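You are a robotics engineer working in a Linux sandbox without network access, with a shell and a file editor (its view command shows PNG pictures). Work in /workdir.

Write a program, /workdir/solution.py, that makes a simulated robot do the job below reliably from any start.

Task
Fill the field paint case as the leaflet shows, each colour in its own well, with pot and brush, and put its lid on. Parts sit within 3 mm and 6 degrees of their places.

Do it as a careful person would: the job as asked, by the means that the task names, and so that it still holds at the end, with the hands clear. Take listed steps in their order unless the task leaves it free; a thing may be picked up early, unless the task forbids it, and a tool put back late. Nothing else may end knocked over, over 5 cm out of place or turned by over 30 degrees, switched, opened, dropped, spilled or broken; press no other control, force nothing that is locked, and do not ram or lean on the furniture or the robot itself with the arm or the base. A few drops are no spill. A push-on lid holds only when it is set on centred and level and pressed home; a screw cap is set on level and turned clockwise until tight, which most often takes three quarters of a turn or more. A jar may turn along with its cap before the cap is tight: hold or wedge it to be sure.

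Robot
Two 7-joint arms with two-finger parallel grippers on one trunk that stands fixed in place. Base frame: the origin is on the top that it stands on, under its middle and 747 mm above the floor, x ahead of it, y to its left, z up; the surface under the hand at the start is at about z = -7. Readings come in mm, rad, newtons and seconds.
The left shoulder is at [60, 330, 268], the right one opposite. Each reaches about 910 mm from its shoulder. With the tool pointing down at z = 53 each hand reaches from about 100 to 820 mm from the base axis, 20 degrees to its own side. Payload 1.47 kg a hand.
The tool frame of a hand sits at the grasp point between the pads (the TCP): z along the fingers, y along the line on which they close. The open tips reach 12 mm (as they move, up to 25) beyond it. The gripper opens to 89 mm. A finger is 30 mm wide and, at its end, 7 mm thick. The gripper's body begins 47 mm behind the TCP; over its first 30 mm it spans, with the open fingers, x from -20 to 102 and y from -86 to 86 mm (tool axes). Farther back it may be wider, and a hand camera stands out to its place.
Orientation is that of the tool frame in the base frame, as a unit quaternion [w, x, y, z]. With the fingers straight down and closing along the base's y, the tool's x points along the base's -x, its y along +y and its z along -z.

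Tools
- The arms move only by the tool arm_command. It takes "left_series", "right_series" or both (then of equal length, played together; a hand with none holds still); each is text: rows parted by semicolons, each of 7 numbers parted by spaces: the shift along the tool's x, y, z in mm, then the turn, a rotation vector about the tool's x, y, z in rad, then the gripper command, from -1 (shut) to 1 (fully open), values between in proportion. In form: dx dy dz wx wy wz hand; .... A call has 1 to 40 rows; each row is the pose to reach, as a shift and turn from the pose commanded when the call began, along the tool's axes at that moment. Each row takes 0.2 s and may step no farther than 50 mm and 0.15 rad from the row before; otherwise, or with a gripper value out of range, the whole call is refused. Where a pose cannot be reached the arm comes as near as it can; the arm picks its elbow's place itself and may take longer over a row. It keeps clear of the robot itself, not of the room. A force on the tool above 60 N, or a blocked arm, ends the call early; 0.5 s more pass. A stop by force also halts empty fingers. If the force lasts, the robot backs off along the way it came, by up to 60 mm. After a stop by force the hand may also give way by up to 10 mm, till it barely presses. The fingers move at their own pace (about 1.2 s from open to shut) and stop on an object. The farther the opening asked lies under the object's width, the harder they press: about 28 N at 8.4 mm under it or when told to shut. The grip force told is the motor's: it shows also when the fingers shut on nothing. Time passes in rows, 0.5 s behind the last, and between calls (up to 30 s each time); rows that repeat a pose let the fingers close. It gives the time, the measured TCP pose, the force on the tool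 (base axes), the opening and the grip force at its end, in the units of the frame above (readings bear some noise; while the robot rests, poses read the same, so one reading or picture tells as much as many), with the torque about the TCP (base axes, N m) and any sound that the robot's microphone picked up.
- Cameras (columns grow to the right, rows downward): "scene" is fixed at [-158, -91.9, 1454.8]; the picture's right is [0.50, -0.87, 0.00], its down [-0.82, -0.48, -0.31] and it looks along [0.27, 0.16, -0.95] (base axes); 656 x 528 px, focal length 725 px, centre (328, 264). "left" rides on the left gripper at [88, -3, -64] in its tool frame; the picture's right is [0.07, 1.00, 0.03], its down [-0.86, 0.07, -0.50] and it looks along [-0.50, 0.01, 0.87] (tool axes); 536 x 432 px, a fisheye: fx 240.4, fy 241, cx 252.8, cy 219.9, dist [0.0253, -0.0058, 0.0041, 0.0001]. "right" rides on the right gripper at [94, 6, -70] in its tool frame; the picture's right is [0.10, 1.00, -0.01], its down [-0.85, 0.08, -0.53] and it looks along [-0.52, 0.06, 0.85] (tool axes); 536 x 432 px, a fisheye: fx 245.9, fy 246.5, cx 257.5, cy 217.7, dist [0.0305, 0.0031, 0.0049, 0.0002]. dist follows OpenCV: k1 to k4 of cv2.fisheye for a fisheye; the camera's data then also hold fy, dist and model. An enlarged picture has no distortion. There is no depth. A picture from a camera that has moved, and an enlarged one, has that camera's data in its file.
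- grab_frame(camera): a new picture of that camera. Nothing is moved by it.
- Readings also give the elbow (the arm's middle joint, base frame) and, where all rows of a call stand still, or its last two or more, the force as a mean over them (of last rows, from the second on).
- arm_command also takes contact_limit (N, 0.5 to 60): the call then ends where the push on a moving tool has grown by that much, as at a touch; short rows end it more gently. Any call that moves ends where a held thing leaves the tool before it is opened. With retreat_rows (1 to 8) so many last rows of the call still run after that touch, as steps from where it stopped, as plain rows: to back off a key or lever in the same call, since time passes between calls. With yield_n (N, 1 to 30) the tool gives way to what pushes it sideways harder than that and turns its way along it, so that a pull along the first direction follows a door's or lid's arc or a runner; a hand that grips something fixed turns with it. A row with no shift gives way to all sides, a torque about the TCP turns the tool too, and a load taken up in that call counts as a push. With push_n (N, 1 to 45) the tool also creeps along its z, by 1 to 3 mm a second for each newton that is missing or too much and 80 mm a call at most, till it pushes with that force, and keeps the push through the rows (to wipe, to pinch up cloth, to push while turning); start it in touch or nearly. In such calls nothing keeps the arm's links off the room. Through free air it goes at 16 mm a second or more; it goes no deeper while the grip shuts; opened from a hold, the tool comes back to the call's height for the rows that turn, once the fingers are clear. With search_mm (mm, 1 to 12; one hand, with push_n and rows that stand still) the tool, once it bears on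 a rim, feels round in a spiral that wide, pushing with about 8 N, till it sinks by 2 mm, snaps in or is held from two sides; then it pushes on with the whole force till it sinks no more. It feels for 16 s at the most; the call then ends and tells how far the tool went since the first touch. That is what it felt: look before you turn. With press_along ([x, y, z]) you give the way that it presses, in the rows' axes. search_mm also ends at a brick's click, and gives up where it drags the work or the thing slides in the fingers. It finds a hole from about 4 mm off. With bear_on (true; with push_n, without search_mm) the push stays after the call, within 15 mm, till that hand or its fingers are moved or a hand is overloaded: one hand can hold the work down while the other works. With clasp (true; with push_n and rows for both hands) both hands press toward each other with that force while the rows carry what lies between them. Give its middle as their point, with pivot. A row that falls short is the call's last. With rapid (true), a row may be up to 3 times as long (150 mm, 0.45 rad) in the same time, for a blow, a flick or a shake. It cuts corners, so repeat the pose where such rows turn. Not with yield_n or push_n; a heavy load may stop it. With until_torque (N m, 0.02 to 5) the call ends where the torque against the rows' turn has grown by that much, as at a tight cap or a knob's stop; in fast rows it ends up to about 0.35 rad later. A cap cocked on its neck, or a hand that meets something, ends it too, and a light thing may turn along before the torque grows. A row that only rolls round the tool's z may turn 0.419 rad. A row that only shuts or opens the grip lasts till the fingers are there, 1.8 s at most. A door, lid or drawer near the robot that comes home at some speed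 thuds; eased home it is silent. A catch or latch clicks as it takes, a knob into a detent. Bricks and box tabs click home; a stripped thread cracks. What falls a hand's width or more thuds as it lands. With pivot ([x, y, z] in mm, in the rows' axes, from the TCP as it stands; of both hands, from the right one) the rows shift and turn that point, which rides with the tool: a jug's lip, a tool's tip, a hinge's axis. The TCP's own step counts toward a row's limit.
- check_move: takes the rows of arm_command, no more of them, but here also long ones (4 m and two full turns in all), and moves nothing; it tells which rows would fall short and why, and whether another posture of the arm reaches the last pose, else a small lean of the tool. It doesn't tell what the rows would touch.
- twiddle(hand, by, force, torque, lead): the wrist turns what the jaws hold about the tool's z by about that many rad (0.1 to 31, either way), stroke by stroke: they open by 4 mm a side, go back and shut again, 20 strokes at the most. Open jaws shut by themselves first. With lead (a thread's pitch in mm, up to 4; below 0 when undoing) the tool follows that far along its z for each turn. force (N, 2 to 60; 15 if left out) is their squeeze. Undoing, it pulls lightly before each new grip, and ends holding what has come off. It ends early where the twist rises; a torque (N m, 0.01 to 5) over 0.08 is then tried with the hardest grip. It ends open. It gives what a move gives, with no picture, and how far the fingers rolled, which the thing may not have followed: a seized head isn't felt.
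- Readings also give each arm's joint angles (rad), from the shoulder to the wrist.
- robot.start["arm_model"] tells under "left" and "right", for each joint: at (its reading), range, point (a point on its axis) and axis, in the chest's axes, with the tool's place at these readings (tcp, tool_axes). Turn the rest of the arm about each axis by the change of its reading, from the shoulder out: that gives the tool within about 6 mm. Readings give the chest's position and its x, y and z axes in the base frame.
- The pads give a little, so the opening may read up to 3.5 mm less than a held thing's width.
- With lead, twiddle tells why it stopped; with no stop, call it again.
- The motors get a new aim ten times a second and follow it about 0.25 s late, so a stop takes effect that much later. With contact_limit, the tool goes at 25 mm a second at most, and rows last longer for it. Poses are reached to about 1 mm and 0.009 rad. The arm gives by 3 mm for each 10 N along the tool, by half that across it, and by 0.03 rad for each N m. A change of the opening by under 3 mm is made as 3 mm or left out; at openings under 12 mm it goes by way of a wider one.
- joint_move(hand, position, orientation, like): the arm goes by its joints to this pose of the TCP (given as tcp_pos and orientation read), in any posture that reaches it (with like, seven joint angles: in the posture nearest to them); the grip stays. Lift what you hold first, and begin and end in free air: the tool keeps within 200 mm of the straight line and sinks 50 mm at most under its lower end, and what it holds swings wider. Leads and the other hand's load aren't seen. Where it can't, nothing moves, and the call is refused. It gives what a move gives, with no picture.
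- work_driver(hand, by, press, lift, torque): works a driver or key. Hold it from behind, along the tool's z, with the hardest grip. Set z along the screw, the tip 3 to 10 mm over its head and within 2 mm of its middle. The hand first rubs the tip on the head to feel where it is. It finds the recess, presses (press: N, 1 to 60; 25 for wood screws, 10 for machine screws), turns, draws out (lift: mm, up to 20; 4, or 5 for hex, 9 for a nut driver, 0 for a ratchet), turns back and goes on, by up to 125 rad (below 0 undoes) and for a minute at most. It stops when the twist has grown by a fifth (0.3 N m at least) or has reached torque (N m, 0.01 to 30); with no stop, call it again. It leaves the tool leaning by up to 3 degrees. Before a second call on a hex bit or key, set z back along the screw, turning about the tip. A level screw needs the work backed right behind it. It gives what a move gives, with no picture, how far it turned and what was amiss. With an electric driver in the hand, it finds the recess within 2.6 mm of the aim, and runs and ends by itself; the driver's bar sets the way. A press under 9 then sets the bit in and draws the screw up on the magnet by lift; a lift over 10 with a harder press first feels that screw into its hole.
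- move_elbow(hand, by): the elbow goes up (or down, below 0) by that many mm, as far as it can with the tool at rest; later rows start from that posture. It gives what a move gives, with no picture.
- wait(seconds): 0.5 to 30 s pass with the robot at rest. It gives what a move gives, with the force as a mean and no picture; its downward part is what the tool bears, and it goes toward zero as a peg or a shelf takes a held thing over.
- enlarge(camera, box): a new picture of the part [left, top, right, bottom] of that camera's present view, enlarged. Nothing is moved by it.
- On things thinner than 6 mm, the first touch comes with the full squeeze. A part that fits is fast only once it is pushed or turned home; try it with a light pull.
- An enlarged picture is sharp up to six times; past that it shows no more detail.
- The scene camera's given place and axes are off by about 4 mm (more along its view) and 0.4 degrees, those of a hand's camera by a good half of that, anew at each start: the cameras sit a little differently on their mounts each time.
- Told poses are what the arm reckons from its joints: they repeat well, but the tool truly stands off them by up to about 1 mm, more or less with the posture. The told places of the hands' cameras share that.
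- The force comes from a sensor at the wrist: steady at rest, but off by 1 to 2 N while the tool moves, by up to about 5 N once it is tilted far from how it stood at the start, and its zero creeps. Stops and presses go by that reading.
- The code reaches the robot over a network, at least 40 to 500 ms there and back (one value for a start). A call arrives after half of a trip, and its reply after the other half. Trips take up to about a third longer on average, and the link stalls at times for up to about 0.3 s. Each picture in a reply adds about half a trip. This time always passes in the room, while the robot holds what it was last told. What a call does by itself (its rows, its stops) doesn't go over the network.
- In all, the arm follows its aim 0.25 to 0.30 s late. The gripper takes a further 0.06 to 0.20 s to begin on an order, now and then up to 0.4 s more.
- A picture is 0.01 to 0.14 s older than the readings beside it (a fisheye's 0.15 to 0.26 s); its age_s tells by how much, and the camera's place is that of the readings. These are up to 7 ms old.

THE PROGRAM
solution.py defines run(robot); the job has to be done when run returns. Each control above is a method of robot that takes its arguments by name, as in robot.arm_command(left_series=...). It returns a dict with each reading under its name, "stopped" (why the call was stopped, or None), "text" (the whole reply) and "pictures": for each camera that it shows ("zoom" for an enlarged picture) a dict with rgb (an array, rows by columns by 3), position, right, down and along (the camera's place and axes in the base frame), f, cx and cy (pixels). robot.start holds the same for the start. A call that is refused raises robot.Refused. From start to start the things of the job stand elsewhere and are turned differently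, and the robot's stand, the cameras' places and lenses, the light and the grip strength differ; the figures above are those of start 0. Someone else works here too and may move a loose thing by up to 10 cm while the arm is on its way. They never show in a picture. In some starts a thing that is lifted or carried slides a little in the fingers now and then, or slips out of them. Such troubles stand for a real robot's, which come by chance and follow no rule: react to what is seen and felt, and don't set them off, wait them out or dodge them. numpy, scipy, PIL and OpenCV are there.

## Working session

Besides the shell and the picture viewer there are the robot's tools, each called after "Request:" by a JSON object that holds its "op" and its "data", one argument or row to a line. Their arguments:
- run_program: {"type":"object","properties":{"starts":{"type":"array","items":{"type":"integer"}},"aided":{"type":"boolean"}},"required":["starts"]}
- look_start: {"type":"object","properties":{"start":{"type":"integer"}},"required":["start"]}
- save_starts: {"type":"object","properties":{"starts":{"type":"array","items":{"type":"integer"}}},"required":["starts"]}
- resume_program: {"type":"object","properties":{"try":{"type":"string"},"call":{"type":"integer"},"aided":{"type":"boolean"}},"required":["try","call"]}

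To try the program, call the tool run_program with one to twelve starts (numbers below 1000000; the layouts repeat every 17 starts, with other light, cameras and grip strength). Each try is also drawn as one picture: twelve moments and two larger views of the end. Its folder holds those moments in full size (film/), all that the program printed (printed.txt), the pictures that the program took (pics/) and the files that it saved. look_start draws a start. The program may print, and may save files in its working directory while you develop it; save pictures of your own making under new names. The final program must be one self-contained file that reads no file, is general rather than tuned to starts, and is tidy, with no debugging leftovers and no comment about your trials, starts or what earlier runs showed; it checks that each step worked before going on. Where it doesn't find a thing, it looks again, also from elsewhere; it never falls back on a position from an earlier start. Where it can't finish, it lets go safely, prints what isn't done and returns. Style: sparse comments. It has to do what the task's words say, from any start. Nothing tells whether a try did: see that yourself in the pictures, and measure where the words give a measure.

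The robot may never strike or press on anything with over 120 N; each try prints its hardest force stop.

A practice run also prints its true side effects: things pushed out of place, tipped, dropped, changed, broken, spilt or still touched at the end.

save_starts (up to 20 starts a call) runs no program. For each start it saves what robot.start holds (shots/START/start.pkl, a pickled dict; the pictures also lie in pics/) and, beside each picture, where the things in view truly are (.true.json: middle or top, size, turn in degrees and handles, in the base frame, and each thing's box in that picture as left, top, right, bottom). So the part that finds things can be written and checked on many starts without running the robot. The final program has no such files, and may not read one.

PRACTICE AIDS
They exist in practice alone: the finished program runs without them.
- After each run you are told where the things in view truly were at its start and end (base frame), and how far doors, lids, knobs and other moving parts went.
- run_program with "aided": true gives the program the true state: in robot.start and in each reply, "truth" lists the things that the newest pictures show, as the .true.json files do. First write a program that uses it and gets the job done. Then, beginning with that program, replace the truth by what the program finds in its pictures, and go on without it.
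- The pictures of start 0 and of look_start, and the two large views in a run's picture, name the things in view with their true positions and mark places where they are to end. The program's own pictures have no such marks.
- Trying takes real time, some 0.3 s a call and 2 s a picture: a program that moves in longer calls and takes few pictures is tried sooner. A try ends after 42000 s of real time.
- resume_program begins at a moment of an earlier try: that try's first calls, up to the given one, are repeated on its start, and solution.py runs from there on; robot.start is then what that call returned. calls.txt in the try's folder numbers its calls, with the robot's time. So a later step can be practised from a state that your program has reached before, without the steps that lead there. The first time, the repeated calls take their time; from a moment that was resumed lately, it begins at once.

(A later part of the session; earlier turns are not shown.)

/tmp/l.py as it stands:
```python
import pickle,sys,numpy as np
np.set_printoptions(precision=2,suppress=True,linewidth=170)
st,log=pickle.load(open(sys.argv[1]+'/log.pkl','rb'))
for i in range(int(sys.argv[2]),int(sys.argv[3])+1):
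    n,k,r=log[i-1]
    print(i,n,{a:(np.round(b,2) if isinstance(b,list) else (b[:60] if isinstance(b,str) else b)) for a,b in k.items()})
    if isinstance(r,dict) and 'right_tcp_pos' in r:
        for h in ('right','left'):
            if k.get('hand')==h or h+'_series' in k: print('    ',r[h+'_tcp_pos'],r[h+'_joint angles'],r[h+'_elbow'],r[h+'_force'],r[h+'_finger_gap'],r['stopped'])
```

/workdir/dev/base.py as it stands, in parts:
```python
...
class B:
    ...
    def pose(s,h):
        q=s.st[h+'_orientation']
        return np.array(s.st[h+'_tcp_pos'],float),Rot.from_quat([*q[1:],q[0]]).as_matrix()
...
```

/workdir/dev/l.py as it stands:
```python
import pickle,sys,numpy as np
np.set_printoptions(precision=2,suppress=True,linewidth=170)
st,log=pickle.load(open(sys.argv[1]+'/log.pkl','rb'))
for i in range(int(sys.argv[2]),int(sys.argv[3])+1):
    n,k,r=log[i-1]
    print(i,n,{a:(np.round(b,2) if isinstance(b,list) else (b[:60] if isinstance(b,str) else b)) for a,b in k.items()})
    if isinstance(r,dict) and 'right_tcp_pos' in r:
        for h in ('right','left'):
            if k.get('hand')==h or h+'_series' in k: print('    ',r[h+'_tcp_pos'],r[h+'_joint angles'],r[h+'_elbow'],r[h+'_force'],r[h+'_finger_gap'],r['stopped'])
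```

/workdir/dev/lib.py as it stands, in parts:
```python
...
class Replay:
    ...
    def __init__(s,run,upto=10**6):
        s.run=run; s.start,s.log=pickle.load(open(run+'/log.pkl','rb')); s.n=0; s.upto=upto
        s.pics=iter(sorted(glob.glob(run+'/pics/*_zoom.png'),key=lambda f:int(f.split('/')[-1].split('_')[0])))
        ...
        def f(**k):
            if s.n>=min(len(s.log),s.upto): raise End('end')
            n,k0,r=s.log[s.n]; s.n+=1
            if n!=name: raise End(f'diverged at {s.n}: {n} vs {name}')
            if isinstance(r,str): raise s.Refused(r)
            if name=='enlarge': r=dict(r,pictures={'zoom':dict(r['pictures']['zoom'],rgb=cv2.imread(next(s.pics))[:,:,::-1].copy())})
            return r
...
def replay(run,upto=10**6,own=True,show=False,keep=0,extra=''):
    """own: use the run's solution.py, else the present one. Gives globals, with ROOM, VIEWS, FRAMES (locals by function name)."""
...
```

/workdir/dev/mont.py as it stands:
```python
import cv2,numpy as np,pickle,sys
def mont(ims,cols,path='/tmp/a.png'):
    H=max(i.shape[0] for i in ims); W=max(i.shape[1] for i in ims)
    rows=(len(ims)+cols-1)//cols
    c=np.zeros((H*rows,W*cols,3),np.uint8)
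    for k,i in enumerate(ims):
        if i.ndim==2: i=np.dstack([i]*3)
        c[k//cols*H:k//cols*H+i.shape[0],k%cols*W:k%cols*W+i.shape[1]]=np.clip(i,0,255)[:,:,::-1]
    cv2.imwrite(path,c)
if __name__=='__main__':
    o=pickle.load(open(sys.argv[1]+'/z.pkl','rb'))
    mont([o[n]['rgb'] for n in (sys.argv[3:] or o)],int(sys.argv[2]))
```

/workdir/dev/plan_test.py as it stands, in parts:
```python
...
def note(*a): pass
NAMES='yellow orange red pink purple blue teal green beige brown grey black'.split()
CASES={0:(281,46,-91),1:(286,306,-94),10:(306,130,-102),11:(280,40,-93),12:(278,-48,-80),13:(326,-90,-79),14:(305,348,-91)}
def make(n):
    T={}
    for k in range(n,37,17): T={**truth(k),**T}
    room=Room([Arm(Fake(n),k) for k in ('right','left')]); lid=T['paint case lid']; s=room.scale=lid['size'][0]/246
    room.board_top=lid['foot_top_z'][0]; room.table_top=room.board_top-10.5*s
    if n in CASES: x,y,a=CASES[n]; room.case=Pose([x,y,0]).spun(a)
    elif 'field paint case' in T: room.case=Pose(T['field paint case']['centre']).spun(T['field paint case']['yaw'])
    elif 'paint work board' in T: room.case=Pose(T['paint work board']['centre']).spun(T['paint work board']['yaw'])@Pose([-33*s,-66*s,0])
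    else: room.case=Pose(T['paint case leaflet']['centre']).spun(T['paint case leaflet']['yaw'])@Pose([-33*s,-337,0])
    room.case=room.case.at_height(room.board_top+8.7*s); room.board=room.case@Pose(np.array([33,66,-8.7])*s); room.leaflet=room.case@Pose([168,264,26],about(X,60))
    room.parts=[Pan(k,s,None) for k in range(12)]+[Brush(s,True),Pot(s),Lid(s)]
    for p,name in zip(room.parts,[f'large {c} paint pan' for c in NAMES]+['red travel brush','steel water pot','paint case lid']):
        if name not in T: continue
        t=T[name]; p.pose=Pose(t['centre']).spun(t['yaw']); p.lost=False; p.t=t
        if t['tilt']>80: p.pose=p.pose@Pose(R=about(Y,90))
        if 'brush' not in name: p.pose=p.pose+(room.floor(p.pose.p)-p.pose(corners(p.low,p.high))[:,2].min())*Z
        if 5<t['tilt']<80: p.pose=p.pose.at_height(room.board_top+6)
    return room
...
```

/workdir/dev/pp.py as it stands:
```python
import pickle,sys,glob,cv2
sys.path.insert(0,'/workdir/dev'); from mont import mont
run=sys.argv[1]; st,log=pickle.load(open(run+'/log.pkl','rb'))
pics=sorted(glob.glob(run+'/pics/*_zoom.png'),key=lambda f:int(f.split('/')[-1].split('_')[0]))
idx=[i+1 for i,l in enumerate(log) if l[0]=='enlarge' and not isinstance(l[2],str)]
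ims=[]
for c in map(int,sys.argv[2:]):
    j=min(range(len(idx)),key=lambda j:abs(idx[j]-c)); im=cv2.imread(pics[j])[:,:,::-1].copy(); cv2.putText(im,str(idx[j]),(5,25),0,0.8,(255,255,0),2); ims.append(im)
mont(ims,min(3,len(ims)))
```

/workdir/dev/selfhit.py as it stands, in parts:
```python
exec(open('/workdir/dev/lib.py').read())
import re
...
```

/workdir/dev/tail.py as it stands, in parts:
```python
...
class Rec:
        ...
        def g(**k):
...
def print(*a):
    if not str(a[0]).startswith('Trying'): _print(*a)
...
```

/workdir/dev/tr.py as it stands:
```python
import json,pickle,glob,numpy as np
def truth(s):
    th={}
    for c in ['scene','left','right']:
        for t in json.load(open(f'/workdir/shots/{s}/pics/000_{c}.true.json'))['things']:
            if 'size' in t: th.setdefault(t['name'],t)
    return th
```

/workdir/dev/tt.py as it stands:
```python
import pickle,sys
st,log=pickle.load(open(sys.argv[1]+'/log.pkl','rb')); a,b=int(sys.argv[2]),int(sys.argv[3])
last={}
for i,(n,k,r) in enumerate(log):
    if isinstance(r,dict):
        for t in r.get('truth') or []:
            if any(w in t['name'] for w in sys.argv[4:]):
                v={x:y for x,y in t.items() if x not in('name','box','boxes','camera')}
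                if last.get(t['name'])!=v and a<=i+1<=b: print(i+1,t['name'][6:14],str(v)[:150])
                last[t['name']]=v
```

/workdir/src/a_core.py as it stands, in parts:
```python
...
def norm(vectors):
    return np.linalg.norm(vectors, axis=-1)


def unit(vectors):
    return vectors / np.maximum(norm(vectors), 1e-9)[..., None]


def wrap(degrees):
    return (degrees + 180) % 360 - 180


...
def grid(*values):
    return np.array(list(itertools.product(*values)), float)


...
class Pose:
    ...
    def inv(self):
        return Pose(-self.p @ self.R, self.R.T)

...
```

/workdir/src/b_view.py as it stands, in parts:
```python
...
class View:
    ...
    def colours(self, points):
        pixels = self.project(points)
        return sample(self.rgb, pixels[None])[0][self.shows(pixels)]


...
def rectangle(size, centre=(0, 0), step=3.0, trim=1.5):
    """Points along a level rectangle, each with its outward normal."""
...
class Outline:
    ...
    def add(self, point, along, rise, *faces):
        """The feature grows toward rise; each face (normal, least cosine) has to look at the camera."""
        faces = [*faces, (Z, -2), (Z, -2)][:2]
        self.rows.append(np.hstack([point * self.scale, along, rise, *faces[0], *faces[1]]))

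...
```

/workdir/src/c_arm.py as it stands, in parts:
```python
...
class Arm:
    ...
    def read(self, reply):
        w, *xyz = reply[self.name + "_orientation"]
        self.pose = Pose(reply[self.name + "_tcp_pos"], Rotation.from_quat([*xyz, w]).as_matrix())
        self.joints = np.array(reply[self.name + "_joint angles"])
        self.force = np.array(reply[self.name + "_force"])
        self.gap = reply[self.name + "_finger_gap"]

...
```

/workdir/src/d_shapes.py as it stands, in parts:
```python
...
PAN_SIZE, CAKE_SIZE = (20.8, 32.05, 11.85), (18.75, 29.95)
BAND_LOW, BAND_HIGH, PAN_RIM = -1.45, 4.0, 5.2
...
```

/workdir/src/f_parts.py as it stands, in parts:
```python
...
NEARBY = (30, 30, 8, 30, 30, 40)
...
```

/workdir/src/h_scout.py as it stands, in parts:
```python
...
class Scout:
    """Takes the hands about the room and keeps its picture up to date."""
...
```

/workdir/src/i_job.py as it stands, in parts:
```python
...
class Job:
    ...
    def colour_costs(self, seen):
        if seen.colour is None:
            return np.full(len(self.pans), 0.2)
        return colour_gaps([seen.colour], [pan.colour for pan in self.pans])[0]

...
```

```bash
cd /workdir && cat > /tmp/t.py <<'E'
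exec(open('/workdir/dev/lib.py').read())
extra='''
_cb=Job.could_be
def cb(self,part,seen):
    r=_cb(self,part,seen)
    if isinstance(part,Pan) and part.pose and norm(seen.pose.p-part.pose.p)<5:
        c=self.colour_costs(seen); i=self.pans.index(part); o=np.delete(c,i).min()
        if c[i]>0.4*o: print(part.name,r,'q %.2f'%seen.quality,seen.colour,part.colour,'own %.3f other %.3f'%(c[i],o),np.argsort(c)[:2]+1)
    return r
Job.could_be=cb
'''
for r in sys.argv[1:]: print(r); replay(r,extra=extra,keep=10**6)
E
(timeout 550 python3 /tmp/t.py runs/023_start11 runs/023_start10 runs/023_start12 runs/022_start4| grep -v Trying >/tmp/o1) & (timeout 550 python3 /tmp/t.py runs/022_start0 runs/022_start2 runs/022_start3 runs/022_start5 | grep -v Trying > /tmp/o2); wait; uniq -w 30 /tmp/o1; uniq -w 30 /tmp/o2; python3 dev/pp.py runs/023_start11 728 730 755
```

```text
runs/023_start11
pan 1 True q 0.82 [1.31 1.18 0.34] [1.04 0.96 0.18] own 0.081 other 0.173 [1 9]
pan 2 True q 0.84 [1.15 0.61 0.22] [0.99 0.65 0.44] own 0.084 other 0.110 [2 3]
pan 2 False q 0.84 [0.89 0.43 0.07] [0.99 0.65 0.44] own 0.206 other 0.069 [3 2]
pan 2 False q 0.64 [0.67 0.63 0.52] [0.99 0.65 0.44] own 0.088 other 0.026 [10 11]
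pan 2 False q 0.63 [0.67 0.63 0.52] [0.99 0.65 0.44] own 0.088 other 0.027 [10 11]
pan 2 False q 0.83 [1.   0.51 0.14] [0.99 0.65 0.44] own 0.130 other 0.069 [3 2]
pan 2 False q 0.84 [0.9  0.43 0.06] [0.99 0.65 0.44] own 0.219 other 0.075 [3 2]
pan 2 False q 0.68 [0.66 0.63 0.49] [0.99 0.65 0.44] own 0.085 other 0.025 [10 11]
pan 2 False q 0.67 [0.67 0.63 0.49] [0.99 0.65 0.44] own 0.085 other 0.025 [10 11]
pan 2 False q 0.83 [1.   0.5  0.12] [0.99 0.65 0.44] own 0.142 other 0.072 [3 2]
pan 2 True q 0.80 [1.16 0.6  0.25] [0.99 0.65 0.44] own 0.068 other 0.105 [2 3]
pan 4 True q 0.84 [0.99 0.48 0.65] [1.01 0.63 0.79] own 0.033 other 0.067 [4 2]
pan 6 True q 0.74 [0.24 0.29 0.76] [0.39 0.44 0.87] own 0.045 other 0.091 [6 5]
pan 9 True q 0.84 [0.91 0.77 0.49] [0.95 0.84 0.61] own 0.016 other 0.021 [9 2]
pan 10 True q 0.84 [0.48 0.3  0.18] [0.62 0.47 0.42] own 0.078 other 0.126 [10 12]
pan 11 True q 0.84 [0.49 0.5  0.54] [0.63 0.65 0.7 ] own 0.040 other 0.045 [11 10]
pan 11 True q 0.84 [0.47 0.49 0.52] [0.63 0.65 0.7 ] own 0.048 other 0.043 [10 11]
pan 2 False q 0.80 [1.11 0.54 0.11] [0.99 0.65 0.44] own 0.168 other 0.105 [3 2]
pan 2 False q 0.79 [1.11 0.54 0.11] [0.99 0.65 0.44] own 0.168 other 0.105 [3 2]
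pan 2 False q 0.73 [1.1  0.54 0.1 ] [0.99 0.65 0.44] own 0.169 other 0.104 [3 2]
pan 2 False q 0.68 [1.11 0.54 0.1 ] [0.99 0.65 0.44] own 0.169 other 0.106 [3 2]
pan 4 True q 0.83 [1.04 0.49 0.67] [1.01 0.63 0.79] own 0.031 other 0.070 [4 2]
pan 10 True q 0.84 [0.53 0.33 0.21] [0.62 0.47 0.42] own 0.060 other 0.125 [10  3]
pan 2 True q 0.80 [1.23 0.65 0.27] [0.99 0.65 0.44] own 0.069 other 0.119 [2 1]
pan 2 True q 0.68 [1.15 0.55 0.11] [0.99 0.65 0.44] own 0.176 other 0.117 [3 2]
pan 4 True q 0.81 [1.05 0.5  0.68] [1.01 0.63 0.79] own 0.029 other 0.071 [4 2]
pan 10 True q 0.84 [0.53 0.32 0.2 ] [0.62 0.47 0.42] own 0.065 other 0.124 [10  3]
pan 2 False q 0.76 [1.09 0.53 0.11] [0.99 0.65 0.44] own 0.163 other 0.098 [3 2]
pan 2 False q 0.74 [1.09 0.53 0.11] [0.99 0.65 0.44] own 0.165 other 0.099 [3 2]
pan 2 False q 0.68 [1.08 0.52 0.1 ] [0.99 0.65 0.44] own 0.169 other 0.094 [3 2]
pan 4 True q 0.83 [1.04 0.48 0.67] [1.01 0.63 0.79] own 0.034 other 0.072 [4 2]
pan 10 True q 0.84 [0.53 0.33 0.2 ] [0.62 0.47 0.42] own 0.064 other 0.120 [10  3]
runs/023_start10
pan 1 True q 0.84 [0.96 0.88 0.19] [1.03 0.97 0.43] own 0.062 other 0.085 [1 2]
pan 3 True q 0.84 [0.99 0.37 0.31] [1.01 0.5  0.45] own 0.039 other 0.053 [3 2]
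pan 3 False q 0.84 [0.77 0.21 0.14] [1.01 0.5  0.45] own 0.195 other 0.125 [10  2]
pan 3 True q 0.82 [0.88 0.38 0.32] [1.01 0.5  0.45] own 0.031 other 0.059 [3 2]
pan 3 True q 0.83 [0.91 0.33 0.26] [1.01 0.5  0.45] own 0.067 other 0.066 [2 3]
pan 3 True q 0.84 [0.95 0.32 0.25] [1.01 0.5  0.45] own 0.078 other 0.071 [2 3]
pan 7 True q 0.83 [0.24 0.69 0.74] [0.47 0.73 0.76] own 0.058 other 0.129 [7 6]
pan 8 True q 0.86 [0.29 0.59 0.25] [0.52 0.69 0.5 ] own 0.101 other 0.151 [ 8 12]
pan 8 True q 0.74 [0.29 0.56 0.26] [0.52 0.69 0.5 ] own 0.093 other 0.125 [ 8 12]
pan 9 True q 0.84 [0.8  0.69 0.44] [0.98 0.84 0.59] own 0.045 other 0.071 [9 1]
pan 11 True q 0.84 [0.49 0.5  0.52] [0.61 0.62 0.67] own 0.028 other 0.037 [11  8]
pan 1 True q 0.70 [1.   0.93 0.18] [1.03 0.97 0.43] own 0.061 other 0.104 [1 2]
pan 3 True q 0.84 [0.93 0.28 0.2 ] [1.01 0.5  0.45] own 0.125 other 0.096 [2 3]
pan 7 True q 0.85 [0.23 0.63 0.66] [0.47 0.73 0.76] own 0.063 other 0.120 [7 6]
pan 8 True q 0.85 [0.34 0.62 0.32] [0.52 0.69 0.5 ] own 0.055 other 0.136 [ 8 12]
runs/023_start12
pan 11 True q 0.84 [0.48 0.49 0.53] [0.59 0.61 0.65] own 0.023 other 0.018 [12 11]
pan 12 True q 0.84 [0.17 0.17 0.18] [0.39 0.39 0.41] own 0.084 other 0.145 [12 10]
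runs/022_start4
pan 1 True q 0.84 [0.85 0.8  0.09] [1.04 1.   0.23] own 0.056 other 0.095 [1 2]
pan 2 True q 0.84 [1.05 0.63 0.29] [1.   0.56 0.1 ] own 0.048 other 0.108 [2 1]
pan 5 True q 0.84 [0.43 0.27 0.6 ] [0.59 0.45 0.75] own 0.050 other 0.075 [5 6]
pan 5 True q 0.84 [0.37 0.2  0.51] [0.59 0.45 0.75] own 0.101 other 0.111 [5 6]
pan 9 True q 0.84 [0.86 0.74 0.46] [0.95 0.87 0.62] own 0.034 other 0.071 [ 9 10]
pan 9 True q 0.84 [0.79 0.68 0.4 ] [0.95 0.87 0.62] own 0.069 other 0.041 [10  9]
pan 10 True q 0.84 [0.44 0.27 0.15] [0.63 0.48 0.38] own 0.088 other 0.113 [10 12]
pan 5 True q 0.82 [0.45 0.28 0.63] [0.59 0.45 0.75] own 0.041 other 0.071 [5 6]
runs/022_start0
pan 1 True q 0.82 [1.27 1.09 0.46] [1.02 0.9  0.32] own 0.065 other 0.083 [1 9]
pan 2 True q 0.84 [1.01 0.57 0.41] [1.02 0.53 0.28] own 0.021 other 0.033 [2 3]
pan 3 True q 0.84 [0.76 0.19 0.24] [0.88 0.43 0.48] own 0.118 other 0.114 [10  3]
pan 4 True q 0.84 [0.87 0.44 0.65] [0.97 0.55 0.77] own 0.024 other 0.027 [4 3]
pan 5 True q 0.84 [0.33 0.22 0.5 ] [0.5  0.4  0.67] own 0.057 other 0.082 [5 6]
pan 7 True q 0.71 [0.38 0.8  0.76] [0.23 0.67 0.61] own 0.039 other 0.088 [ 7 11]
pan 9 True q 0.84 [0.95 0.8  0.57] [1.07 0.96 0.75] own 0.043 other 0.070 [9 1]
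pan 9 True q 0.82 [0.96 0.81 0.6 ] [1.07 0.96 0.75] own 0.033 other 0.074 [9 4]
pan 3 True q 0.84 [0.88 0.25 0.3 ] [0.88 0.43 0.48] own 0.080 other 0.088 [3 2]
pan 8 True q 0.76 [0.31 0.58 0.22] [0.49 0.68 0.45] own 0.080 other 0.175 [ 8 12]
pan 9 True q 0.84 [0.93 0.8  0.56] [1.07 0.96 0.75] own 0.049 other 0.066 [9 1]
runs/022_start2
pan 2 False q 0.79 [0.39 0.19 0.07] [1.   0.54 0.21] own 0.266 other 0.041 [10 12]
pan 8 True q 0.84 [0.26 0.51 0.2 ] [0.44 0.66 0.41] own 0.069 other 0.151 [ 8 12]
pan 9 True q 0.84 [0.8  0.68 0.45] [0.91 0.81 0.61] own 0.035 other 0.085 [ 9 11]
pan 10 True q 0.84 [0.67 0.46 0.37] [0.54 0.33 0.21] own 0.040 other 0.078 [10  3]
pan 11 True q 0.84 [0.49 0.51 0.53] [0.6  0.62 0.65] own 0.021 other 0.053 [11  5]
runs/022_start3
pan 2 True q 0.84 [1.22 0.66 0.38] [0.97 0.62 0.45] own 0.044 other 0.085 [2 1]
pan 2 True q 0.84 [0.85 0.44 0.19] [0.97 0.62 0.45] own 0.100 other 0.061 [3 2]
pan 3 True q 0.84 [0.76 0.21 0.21] [0.86 0.38 0.4 ] own 0.068 other 0.122 [ 3 10]
pan 3 True q 0.84 [0.73 0.2  0.2 ] [0.86 0.38 0.4 ] own 0.073 other 0.117 [ 3 10]
pan 5 True q 0.83 [0.46 0.33 0.64] [0.57 0.49 0.72] own 0.030 other 0.067 [ 5 12]
pan 5 True q 0.83 [0.46 0.34 0.64] [0.57 0.49 0.72] own 0.029 other 0.065 [ 5 12]
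pan 5 True q 0.83 [0.46 0.33 0.64] [0.57 0.49 0.72] own 0.031 other 0.064 [ 5 12]
pan 5 True q 0.83 [0.45 0.32 0.63] [0.57 0.49 0.72] own 0.035 other 0.066 [ 5 12]
pan 5 True q 0.83 [0.46 0.33 0.63] [0.57 0.49 0.72] own 0.031 other 0.063 [ 5 12]
pan 5 True q 0.83 [0.42 0.28 0.59] [0.57 0.49 0.72] own 0.057 other 0.072 [ 5 12]
pan 5 True q 0.84 [0.47 0.35 0.64] [0.57 0.49 0.72] own 0.025 other 0.061 [ 5 12]
pan 5 True q 0.84 [0.44 0.32 0.62] [0.57 0.49 0.72] own 0.039 other 0.065 [ 5 12]
pan 5 True q 0.84 [0.45 0.33 0.62] [0.57 0.49 0.72] own 0.033 other 0.057 [ 5 12]
pan 11 True q 0.84 [0.77 0.8  0.86] [0.66 0.69 0.72] own 0.024 other 0.052 [11  9]
pan 11 True q 0.84 [0.49 0.5  0.53] [0.66 0.69 0.72] own 0.059 other 0.013 [12  5]
pan 12 True q 0.84 [0.24 0.24 0.26] [0.41 0.42 0.43] own 0.052 other 0.104 [12 10]
pan 2 True q 0.72 [1.02 0.52 0.25] [0.97 0.62 0.45] own 0.065 other 0.065 [2 3]
pan 5 True q 0.84 [0.42 0.27 0.6 ] [0.57 0.49 0.72] own 0.062 other 0.083 [ 5 12]
runs/022_start5
pan 4 True q 0.84 [0.87 0.42 0.55] [1.05 0.61 0.8 ] own 0.080 other 0.139 [ 4 11]
pan 6 True q 0.84 [0.25 0.3  0.79] [0.42 0.46 0.87] own 0.055 other 0.103 [6 5]
pan 6 True q 0.82 [0.21 0.27 0.76] [0.42 0.46 0.87] own 0.082 other 0.124 [6 5]
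pan 6 True q 0.84 [0.26 0.31 0.81] [0.42 0.46 0.87] own 0.048 other 0.102 [6 5]
pan 6 True q 0.84 [0.2  0.24 0.65] [0.42 0.46 0.87] own 0.095 other 0.102 [6 5]
pan 10 True q 0.83 [0.58 0.41 0.33] [0.51 0.32 0.19] own 0.030 other 0.071 [10 12]
pan 2 True q 0.84 [0.83 0.39 0.06] [1.05 0.56 0.1 ] own 0.037 other 0.061 [2 3]
pan 10 True q 0.83 [0.57 0.41 0.33] [0.51 0.32 0.19] own 0.030 other 0.070 [10 12]
```

```bash
cd /workdir && cat > dev/colours.py <<'E'
exec(open('/workdir/dev/lib.py').read())
import os
NAMES='yellow orange red pink purple blue teal green beige brown grey black'.split()
extra='''
DATA=[]
_ex=Scout.examine
def ex(self,arm,part,place,give=NEARBY):
    r=_ex(self,arm,part,place,give)
    if isinstance(part,Pan):
        done=[]
        for seen in r:
            if seen.quality>0.6 and seen.colour is not None and all(norm(seen.pose.p-p)>8 for p in done):
                done.append(seen.pose.p); v=seen.view; look=unit(seen.pose.inv(v.camera.p))
                side = [point for point, out in rectangle(PAN_SIZE[:2], step=2, trim=3) if out @ look > 0.3]
                sets=[grid(np.linspace(-7, 7, 5), np.linspace(-12, 12, 7), [PAN_RIM + 0.5]),[point + PAN_RIM * Z for point, out in rectangle(np.add(CAKE_SIZE, 1.15), step=2) if out @ look > -0.45],[p + 1.3 * Z for p in side], [p - 3.2 * Z for p in side]]
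                raw=[v.colours(seen.pose(np.multiply(s,part.scale))) if len(s) else np.zeros((0,3)) for s in sets]
                DATA.append(dict(call=arm.robot.n,arm=arm.name,p=seen.pose.p,eye=v.camera.p,q=seen.quality,colour=seen.colour,look=look,raw=raw))
    return r
Scout.examine=ex
_rl=Scout.read_leaflet
def rl(self):
    global LEAF
    r=_rl(self); LEAF=r[0]; return r
Scout.read_leaflet=rl
'''
for a in sys.argv[1:]:
    r,_,upto=a.partition(':'); G=replay(r,int(upto or 10**6),extra=extra,keep=10**6)
    st,log=pickle.load(open(r+'/log.pkl','rb')); out=[]
    for d in G['DATA']:
        T=[t for t in log[d['call']-1][2].get('truth') or [] if 'paint pan' in t['name']]
        if not T: continue
        ray=unit(d['p']-d['eye']); ds=[norm(np.cross(np.array(t['centre'])-d['eye'],ray)) for t in T]
        if min(ds)<5: d['k']=NAMES.index(T[int(np.argmin(ds))]['name'].split()[1]); out.append(d)
    pickle.dump((G['LEAF'],out),open('/tmp/col_'+r.split('/')[-1]+'.pkl','wb')); print(r,len(G['DATA']),len(out))
E
(timeout 570 python3 dev/colours.py runs/023_start11 runs/023_start10 runs/023_start12 runs/022_start4 runs/023_start8:500 runs/023_start6:300 | grep runs/) & (timeout 570 python3 dev/colours.py runs/022_start0 runs/022_start2 runs/022_start3 runs/022_start5 runs/022_start1 runs/023_start9:160 | grep runs/); wait
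```

```text
runs/023_start11 199 176
runs/023_start10 101 97
runs/023_start12 101 97
runs/022_start4 92 89
runs/023_start8 65 64
runs/023_start6 47 47
runs/022_start0 99 96
runs/022_start2 99 98
runs/022_start3 107 105
runs/022_start5 131 125
runs/022_start1 98 97
runs/023_start9 47 47
```

```bash
cd /workdir && cat > /tmp/t.py <<'E'
exec(open('/workdir/dev/lib.py').read())
NAMES='yellow orange red pink purple blue teal green beige brown grey black'.split()
D={f[9:-4]:pickle.load(open(f,'rb')) for f in sorted(glob.glob('/tmp/col_*.pkl'))}
def feat(c):
    l=np.array(c)**2.2; a=l[...,0]-(l[...,1]+l[...,2])/2; b=(l[...,1]-l[...,2])*0.866
    return np.stack([np.degrees(np.arctan2(b,a)),np.hypot(a,b),np.min(c,-1)],-1)
for k,n in enumerate(NAMES):
    L=feat(np.array([v[0][k] for v in D.values()])); S=feat(np.array([d['colour'] for v in D.values() for d in v[1] if d['k']==k]))
    for A in (L,S): A[:,0]=wrap(A[:,0]-L[0,0])+L[0,0]
    print(n,len(S))
    for j,w in enumerate(('hue','chroma','min')): print('   ',w,np.percentile(L[:,j],[0,50,100]),np.percentile(S[:,j],[0,5,50,95,100]))
E
python3 /tmp/t.py
```

```text
yellow 92
    hue [45.36 48.13 52.34] [39.9  42.52 48.76 52.3  56.3 ]
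    chroma [0.85 1.21 1.54] [0.12 0.64 0.91 1.2  1.56]
    min [0.31 0.48 0.61] [0.07 0.11 0.28 0.43 0.56]
orange 113
    hue [12.15 14.65 18.53] [ 7.83  8.55 11.77 15.85 26.23]
    chroma [0.78 1.16 1.5 ] [0.09 0.65 0.9  1.16 1.37]
    min [0.25 0.43 0.57] [0.06 0.07 0.24 0.47 0.51]
red 86
    hue [-4.19  0.42  3.5 ] [-3.91 -2.78  1.51  2.95 18.55]
    chroma [0.59 0.92 1.24] [0.09 0.46 0.66 0.83 0.88]
    min [0.3  0.44 0.51] [0.1  0.13 0.23 0.4  0.46]
pink 103
    hue [-27.99 -21.18 -12.86] [-31.5  -27.91 -18.07 -11.67 -10.03]
    chroma [0.54 0.87 1.21] [0.43 0.53 0.65 0.89 0.94]
    min [0.59 0.73 0.84] [0.42 0.48 0.55 0.64 0.71]
purple 108
    hue [-107.87 -104.99 -103.22] [-105.28 -103.49 -100.5   -96.63  -91.24]
    chroma [0.25 0.4  0.63] [0.03 0.17 0.26 0.3  0.43]
    min [0.35 0.43 0.5 ] [0.07 0.21 0.31 0.47 0.5 ]
blue 84
    hue [-127.97 -125.91 -123.78] [-127.   -125.87 -124.04 -122.05 -121.55]
    chroma [0.52 0.77 1.22] [0.3  0.37 0.49 0.65 0.79]
    min [0.39 0.45 0.53] [0.2  0.22 0.33 0.42 0.46]
teal 87
    hue [-184.91 -175.75 -165.75] [-191.12 -189.77 -178.57 -169.33 -167.89]
    chroma [0.38 0.45 0.59] [0.21 0.25 0.36 0.55 0.59]
    min [0.28 0.35 0.4 ] [0.14 0.14 0.27 0.4  0.5 ]
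green 94
    hue [113.81 117.41 121.32] [111.01 112.18 116.69 119.82 129.21]
    chroma [0.26 0.27 0.37] [0.03 0.21 0.25 0.29 0.33]
    min [0.4  0.44 0.47] [0.11 0.22 0.31 0.45 0.5 ]
beige 95
    hue [31.8  34.67 40.66] [30.21 31.97 36.62 40.88 44.15]
    chroma [0.42 0.46 0.6 ] [0.04 0.39 0.52 0.59 0.67]
    min [0.62 0.7  0.75] [0.4  0.46 0.57 0.67 0.81]
brown 101
    hue [10.35 14.98 20.17] [ 7.93  8.9  13.47 16.97 18.33]
    chroma [0.17 0.21 0.28] [0.01 0.13 0.18 0.21 0.27]
    min [0.35 0.41 0.44] [0.06 0.18 0.27 0.38 0.46]
grey 97
    hue [-145.35 -135.51 -128.88] [-149.45 -146.05 -138.56 -130.23   12.77]
    chroma [0.1  0.13 0.18] [0.03 0.04 0.07 0.1  0.13]
    min [0.6  0.65 0.69] [0.13 0.49 0.61 0.7  0.77]
black 78
    hue [-140.44 -130.48 -118.79] [-151.95 -146.09 -122.58  -43.06   19.78]
    chroma [0.02 0.03 0.04] [0.   0.   0.01 0.02 0.03]
    min [0.35 0.38 0.41] [0.15 0.19 0.3  0.44 0.48]
```

```bash
cd /workdir && cat > /tmp/t.py <<'E'
exec(open('/workdir/dev/lib.py').read())
NAMES='yellow orange red pink purple blue teal green beige brown grey black'.split()
D={f[9:-4]:pickle.load(open(f,'rb')) for f in sorted(glob.glob('/tmp/col_*.pkl'))}
def mk(wh,wc,wl,soft,c0):
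    def sp(c):
        c=np.array(c); l=c**2.2; ch=l-l.mean(1,keepdims=True); m=norm(ch)[:,None]
        return np.c_[wh*ch/np.hypot(m,soft),wc*np.log(m+c0),wl*c.min(1)]
    return lambda a,b:((sp(a)[:,None]-sp(b))**2).sum(2)
def ev(g,gain,verbose=False):
    bad=0;n=0;hb=0;bad2=0;n2=0;rng=np.random.default_rng(0);marg=[]
    for name,(L,S) in D.items():
        L=np.array(L)*gain; C=np.array([d['colour'] for d in S]); K=np.array([d['k'] for d in S]); c=g(C,L); w=c.argmin(1)!=K; bad+=w.sum(); n+=len(K)
        if verbose:
            for i in np.flatnonzero(w): print(name,S[i]['call'],NAMES[K[i]],'->',NAMES[c[i].argmin()],C[i],S[i]['look'],'q%.2f'%S[i]['q'],[len(r) for r in S[i]['raw']],'%.2f %.2f'%(c[i,K[i]],c[i].min()))
        for _ in range(300):
            pick=[rng.choice(np.flatnonzero(K==k)) for k in range(12)]
            hb+=(linear_sum_assignment(c[pick])[1]!=np.arange(12)).any()
        own=c[np.arange(len(K)),K]; c2=c.copy(); c2[np.arange(len(K)),K]=9; marg+=list(c2.min(1)-own)
    return bad,n,hb,np.percentile(marg,[1,3,10,50])
print('old',ev(colour_gaps,1),ev(colour_gaps,.85))
for p in ((1,.3,.5,.08,.05),(1,.3,.8,.08,.05),(1,.2,.5,.08,.05),(1,.2,.5,.05,.05),(1,.2,.8,.05,.02),(1,.15,.5,.04,.03),(1,.2,.4,.03,.03)):
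    for gain in (1,.85): print(p,gain,ev(mk(*p),gain))
ev(mk(1,.2,.5,.05,.05),.85,True)
E
python3 /tmp/t.py
```

```text
old (np.int64(242), 1138, np.int64(371), array([-0.16, -0.1 , -0.03,  0.05])) (np.int64(45), 1138, np.int64(332), array([-0.05, -0.01,  0.02,  0.06]))
(1, 0.3, 0.5, 0.08, 0.05) 1 (np.int64(60), 1138, np.int64(255), array([-0.25, -0.07,  0.03,  0.12]))
(1, 0.3, 0.5, 0.08, 0.05) 0.85 (np.int64(24), 1138, np.int64(356), array([-0.16,  0.01,  0.04,  0.14]))
(1, 0.3, 0.8, 0.08, 0.05) 1 (np.int64(68), 1138, np.int64(235), array([-0.26, -0.07,  0.02,  0.14]))
(1, 0.3, 0.8, 0.08, 0.05) 0.85 (np.int64(25), 1138, np.int64(356), array([-0.15,  0.01,  0.04,  0.15]))
(1, 0.2, 0.5, 0.08, 0.05) 1 (np.int64(56), 1138, np.int64(189), array([-0.18, -0.06,  0.03,  0.1 ]))
(1, 0.2, 0.5, 0.08, 0.05) 0.85 (np.int64(25), 1138, np.int64(197), array([-0.12,  0.01,  0.03,  0.1 ]))
(1, 0.2, 0.5, 0.05, 0.05) 1 (np.int64(44), 1138, np.int64(184), array([-0.11, -0.01,  0.03,  0.1 ]))
(1, 0.2, 0.5, 0.05, 0.05) 0.85 (np.int64(22), 1138, np.int64(186), array([-0.04,  0.02,  0.04,  0.1 ]))
(1, 0.2, 0.8, 0.05, 0.02) 1 (np.int64(49), 1138, np.int64(170), array([-0.14, -0.02,  0.03,  0.12]))
(1, 0.2, 0.8, 0.05, 0.02) 0.85 (np.int64(21), 1138, np.int64(170), array([-0.05,  0.01,  0.04,  0.13]))
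(1, 0.15, 0.5, 0.04, 0.03) 1 (np.int64(33), 1138, np.int64(170), array([-0.07,  0.  ,  0.03,  0.09]))
(1, 0.15, 0.5, 0.04, 0.03) 0.85 (np.int64(16), 1138, np.int64(170), array([-0.01,  0.02,  0.03,  0.1 ]))
(1, 0.2, 0.4, 0.03, 0.03) 1 (np.int64(29), 1138, np.int64(212), array([-0.06,  0.  ,  0.03,  0.1 ]))
(1, 0.2, 0.4, 0.03, 0.03) 0.85 (np.int64(14), 1138, np.int64(230), array([-0.  ,  0.02,  0.04,  0.1 ]))
022_start1 185 orange -> brown [0.36 0.16 0.08] [-0.48  0.06 -0.87] q0.68 [35, 33, 14, 14] 0.15 0.03
022_start1 558 grey -> black [0.51 0.52 0.55] [-0.59 -0.05  0.81] q0.84 [35, 33, 14, 14] 0.08 0.08
022_start2 196 orange -> brown [0.39 0.19 0.07] [-0.77  0.02 -0.64] q0.79 [35, 33, 14, 14] 0.16 0.03
022_start2 535 grey -> brown [0.31 0.19 0.13] [-0.73 -0.04 -0.68] q0.64 [35, 33, 14, 14] 1.96 0.08
022_start3 179 orange -> red [0.85 0.44 0.19] [ 0.58 -0.    0.82] q0.84 [35, 33, 14, 14] 0.03 0.03
022_start3 634 grey -> black [0.49 0.5  0.53] [-0.58  0.01  0.82] q0.84 [35, 33, 14, 14] 0.14 0.05
022_start3 634 brown -> black [0.18 0.12 0.1 ] [-0.72 -0.01 -0.69] q0.75 [35, 33, 14, 14] 0.51 0.30
022_start3 738 orange -> red [1.01 0.5  0.23] [ 0.68 -0.01  0.73] q0.73 [35, 33, 14, 14] 0.03 0.02
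022_start3 739 orange -> red [1.02 0.52 0.25] [ 0.68 -0.01  0.73] q0.72 [35, 33, 14, 14] 0.02 0.02
022_start4 243 red -> brown [0.42 0.32 0.25] [-0.82  0.02 -0.57] q0.79 [35, 33, 14, 14] 0.21 0.03
022_start5 183 yellow -> beige [0.42 0.38 0.17] [-0.81 -0.01 -0.59] q0.74 [35, 33, 14, 14] 0.13 0.09
022_start5 348 purple -> black [0.13 0.07 0.22] [-0.78 -0.01 -0.63] q0.74 [35, 33, 14, 14] 0.40 0.05
023_start10 557 grey -> black [0.49 0.5  0.52] [0.62 0.   0.79] q0.84 [35, 33, 14, 14] 0.14 0.07
023_start11 197 yellow -> beige [0.48 0.43 0.21] [-0.77 -0.   -0.63] q0.72 [35, 33, 14, 14] 0.13 0.10
023_start11 216 yellow -> beige [0.46 0.41 0.19] [-0.77 -0.01 -0.63] q0.72 [35, 33, 14, 14] 0.14 0.10
023_start11 600 grey -> black [0.49 0.5  0.54] [ 0.59 -0.03  0.8 ] q0.84 [35, 33, 14, 14] 0.07 0.07
023_start11 620 grey -> black [0.47 0.49 0.52] [ 0.59 -0.01  0.81] q0.84 [35, 33, 14, 14] 0.13 0.03
023_start12 239 orange -> brown [0.42 0.33 0.24] [-0.82  0.01 -0.57] q0.69 [35, 33, 14, 14] 0.12 0.03
023_start12 503 brown -> black [0.16 0.09 0.06] [-0.69  0.01 -0.73] q0.71 [35, 33, 14, 14] 0.51 0.22
023_start6 84 beige -> brown [0.51 0.49 0.46] [-0.78 -0.03 -0.63] q0.66 [35, 33, 14, 14] 0.24 0.21
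023_start8 243 red -> brown [0.37 0.12 0.11] [-0.71  0.04 -0.71] q0.72 [35, 33, 14, 14] 0.10 0.10
023_start8 467 grey -> black [0.48 0.5  0.52] [0.6  0.03 0.8 ] q0.84 [35, 33, 14, 14] 0.14 0.10
```

```bash
cd /workdir && python3 - <<'E'
s=open('/tmp/t.py').read()
s=s[:s.index("print('old'")]+'''
D={k:(L,[d for d in S if d['look'][2]>-0.4]) for k,(L,S) in D.items()}
def mk(sh,m0,sc,c0,sl):
    def g(a,b):
        def traits(c):
            c=np.array(c); l=c**2.2; ch=l-l.mean(1,keepdims=True); return unit(ch),norm(ch),c.min(1)
        (h,m,l),(H,M,L)=traits(a),traits(b)
        doubt=sh*(1+(m0/np.maximum(np.minimum(m[:,None],M),1e-3))**2)
        return (norm(h[:,None]-H)/doubt)**2+(np.log((m[:,None]+c0)/(M+c0))/sc)**2+((l[:,None]-L)/sl)**2
    return g
print('old',ev(colour_gaps,1),ev(colour_gaps,.85))
for p in ((.09,.1,.25,.05,.1),(.07,.1,.25,.05,.12),(.07,.12,.3,.03,.12),(.07,.12,.3,.05,.12)):
    for gain in (1,.85,.8): print(p,gain,ev(mk(*p),gain))
g=mk(.07,.12,.3,.03,.12); ev(g,.85,True)
own=np.concatenate([g([d['colour'] for d in S],np.array(L)*.85)[np.arange(len(S)),[d['k'] for d in S]] for L,S in D.values()]); print(np.percentile(own,[50,90,99,100]))
for name,(L,S) in D.items():
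    print(name,*['%.2f-%.2f'%(min(v),max(v)) for v in ([d['colour'].min() for d in S if d['k']==k] for k in (10,11))], [(d['k'],d['colour'],d['look']) for d in S if d['look'][2]<.45][:2])
'''
open('/tmp/t.py','w').write(s)
E
python3 /tmp/t.py
```

```text
old (np.int64(228), 1123, np.int64(0), array([-0.12, -0.07, -0.02,  0.05])) (np.int64(31), 1123, np.int64(0), array([-0.01,  0.  ,  0.02,  0.06]))
(0.09, 0.1, 0.25, 0.05, 0.1) 1 (np.int64(53), 1123, np.int64(0), array([-10.38,  -6.59,  -3.46,   5.06]))
(0.09, 0.1, 0.25, 0.05, 0.1) 0.85 (np.int64(10), 1123, np.int64(0), array([-1.92,  0.53,  2.72,  6.8 ]))
(0.09, 0.1, 0.25, 0.05, 0.1) 0.8 (np.int64(4), 1123, np.int64(0), array([-0.79,  1.15,  2.73,  6.62]))
(0.07, 0.1, 0.25, 0.05, 0.12) 1 (np.int64(45), 1123, np.int64(0), array([-8.64, -5.52, -1.56,  5.37]))
(0.07, 0.1, 0.25, 0.05, 0.12) 0.85 (np.int64(7), 1123, np.int64(0), array([-2.13,  0.93,  3.18,  6.82]))
(0.07, 0.1, 0.25, 0.05, 0.12) 0.8 (np.int64(3), 1123, np.int64(0), array([-1.87,  1.1 ,  3.15,  6.65]))
(0.07, 0.12, 0.3, 0.03, 0.12) 1 (np.int64(41), 1123, np.int64(0), array([-6.66, -4.35, -0.71,  5.68]))
(0.07, 0.12, 0.3, 0.03, 0.12) 0.85 (np.int64(8), 1123, np.int64(0), array([-1.34,  1.19,  3.63,  7.08]))
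(0.07, 0.12, 0.3, 0.03, 0.12) 0.8 (np.int64(4), 1123, np.int64(0), array([-0.19,  1.74,  3.78,  6.94]))
(0.07, 0.12, 0.3, 0.05, 0.12) 1 (np.int64(40), 1123, np.int64(0), array([-6.36, -3.78, -0.54,  5.74]))
(0.07, 0.12, 0.3, 0.05, 0.12) 0.85 (np.int64(8), 1123, np.int64(0), array([-1.01,  1.19,  3.64,  7.11]))
(0.07, 0.12, 0.3, 0.05, 0.12) 0.8 (np.int64(4), 1123, np.int64(0), array([-0.19,  1.8 ,  3.86,  6.96]))
022_start3 179 orange -> red [0.85 0.44 0.19] [ 0.58 -0.    0.82] q0.84 [35, 33, 14, 14] 6.65 5.77
022_start3 634 grey -> black [0.49 0.5  0.53] [-0.58  0.01  0.82] q0.84 [35, 33, 14, 14] 5.46 2.43
022_start3 738 orange -> red [1.01 0.5  0.23] [ 0.68 -0.01  0.73] q0.73 [35, 33, 14, 14] 5.65 4.82
022_start3 739 orange -> red [1.02 0.52 0.25] [ 0.68 -0.01  0.73] q0.72 [35, 33, 14, 14] 5.22 4.93
023_start10 557 grey -> black [0.49 0.5  0.52] [0.62 0.   0.79] q0.84 [35, 33, 14, 14] 4.13 2.76
023_start11 600 grey -> black [0.49 0.5  0.54] [ 0.59 -0.03  0.8 ] q0.84 [35, 33, 14, 14] 4.56 2.56
023_start11 620 grey -> black [0.47 0.49 0.52] [ 0.59 -0.01  0.81] q0.84 [35, 33, 14, 14] 6.70 1.52
023_start8 467 grey -> black [0.48 0.5  0.52] [0.6  0.03 0.8 ] q0.84 [35, 33, 14, 14] 4.32 3.34
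[ 1.87  5.    9.16 13.81]
022_start0 0.57-0.64 0.18-0.32 []
022_start1 0.51-0.70 0.23-0.38 [(9, array([0.49, 0.32, 0.25], dtype=float32), array([-0.96,  0.14,  0.26])), (9, array([0.5 , 0.33, 0.27], dtype=float32), array([-0.87, -0.47,  0.12]))]
022_start2 0.49-0.67 0.19-0.31 []
022_start3 0.49-0.77 0.24-0.41 []
022_start4 0.57-0.73 0.18-0.44 []
022_start5 0.53-0.76 0.29-0.37 [(7, array([0.26, 0.57, 0.21], dtype=float32), array([ 0.9 , -0.01,  0.44]))]
023_start10 0.49-0.63 0.20-0.40 []
023_start11 0.47-0.63 0.24-0.31 []
023_start12 0.48-0.63 0.17-0.39 []
023_start6 0.61-0.63 0.28-0.38 []
023_start8 0.48-0.73 0.20-0.48 []
023_start9 0.61-0.70 0.22-0.44 []
```

```bash
cd /workdir && python3 dev/l.py runs/023_start10 728 731 | cut -c1-200; grep -h "insert lid\|pressed" runs/02[23]_start*/notes.txt | grep -A1 "insert lid" | cut -c1-120; python3 dev/tt.py runs/023_start10 727 735 lid
```

```text
728 arm_command {'right_series': '0.01989 -0.01741 0.78527 0.00000 0.00000 0.00000 -1.00000;0.'}
     [312.4, 130.1, 69.7] [0.791, 0.414, 0.295, 2.004, -0.175, 0.749, 1.4] [163.9, -203.1, 516.1] [0.0, -0.3, -0.6] 15.6 None
729 arm_command {'right_series': '-0.00243 -0.00456 0.97825 0.00000 0.00000 0.00000 -1.00000;-', 'contact_limit': 45.0}
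     [313.3, 131.4, 66.0] [0.792, 0.424, 0.291, 2.002, -0.182, 0.74, 1.403] [165.9, -200.9, 514.0] [-6.6, -14.4, 35.9] 15.6 None
730 arm_command {'right_series': '0.00000 0.00000 0.00000 0.00000 0.00000 0.00000 -1.00000;0.0'}
     [313.5, 131.8, 66.0] [0.792, 0.426, 0.291, 2.0, -0.182, 0.74, 1.403] [165.9, -200.9, 514.0] [-6.1, -13.4, 35.6] 15.6 None
731 arm_command {'right_series': '0.03313 -0.00350 -8.33327 0.00000 0.00000 0.00000 -1.00000;0'}
     [312.2, 129.7, 70.2] [0.792, 0.412, 0.293, 2.005, -0.175, 0.75, 1.4] [164.0, -203.2, 517.0] [0.2, 0.7, -2.5] 15.6 None
#660 t758 insert lid 0.38 [ 0.  -0.2  0.9] [ 0.6 -0.6  0.4 -0.  -0.1 -0.1]
#661 t763 pressed -3.22 [-0.9 -0.4  5.2] 15.20
--
#728 t995 insert lid 0.64 [ 0.  -0.3 -0.6] [ 0.4 -0.2  0.6  0.1 -0.2  0. ]
#744 t1024 insert lid 1.16 [ 0.2 -0.2 -1.5] [ 0.5 -0.1  1.2 -0.1 -0.1 -0. ]
#745 t1030 pressed 0.46 [-0.6 -1.8  2.7] 15.60
--
#632 t800 insert lid 0.45 [-0.9 -0.2  3.1] [ 0.  -0.5  0.5 -0.1  0.1 -0. ]
#633 t804 pressed -0.14 [-0.5 -0.5  1.9] 15.00
--
#1295 t2440 insert lid 0.48 [-0.7  0.6  1.4] [-0.6  0.   0.5  0.   0.1 -0. ]
#1296 t2445 pressed -3.02 [-0.8 -0.2  4.1] 15.60
727 case lid {'centre': [311.0, 128.0, 58.0], 'size': [256.0, 162.0, 31.0], 'yaw': 78.0, 'tilt': 2, 'foot_top_z': [38.0, 77.0]}
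728 case lid {'centre': [313.0, 130.0, 46.0], 'size': [256.0, 162.0, 31.0], 'yaw': 78.0, 'tilt': 0, 'foot_top_z': [31.0, 61.0]}
729 case lid {'centre': [313.0, 131.0, 45.0], 'size': [256.0, 162.0, 31.0], 'yaw': 78.0, 'tilt': 0, 'foot_top_z': [30.0, 60.0]}
730 case lid {'centre': [313.0, 132.0, 45.0], 'size': [256.0, 162.0, 31.0], 'yaw': 78.0, 'tilt': 0, 'foot_top_z': [30.0, 60.0]}
731 case lid {'centre': [312.0, 129.0, 49.0], 'size': [256.0, 162.0, 31.0], 'yaw': 78.0, 'tilt': 0, 'foot_top_z': [33.0, 65.0]}
732 case lid {'centre': [312.0, 129.0, 50.0], 'size': [256.0, 162.0, 31.0], 'yaw': 78.0, 'tilt': 0, 'foot_top_z': [34.0, 66.0]}
733 case lid {'centre': [305.0, 108.0, 267.0], 'size': [256.0, 162.0, 31.0], 'yaw': 151.0, 'tilt': 10, 'foot_top_z': [238.0, 297.0]}
```

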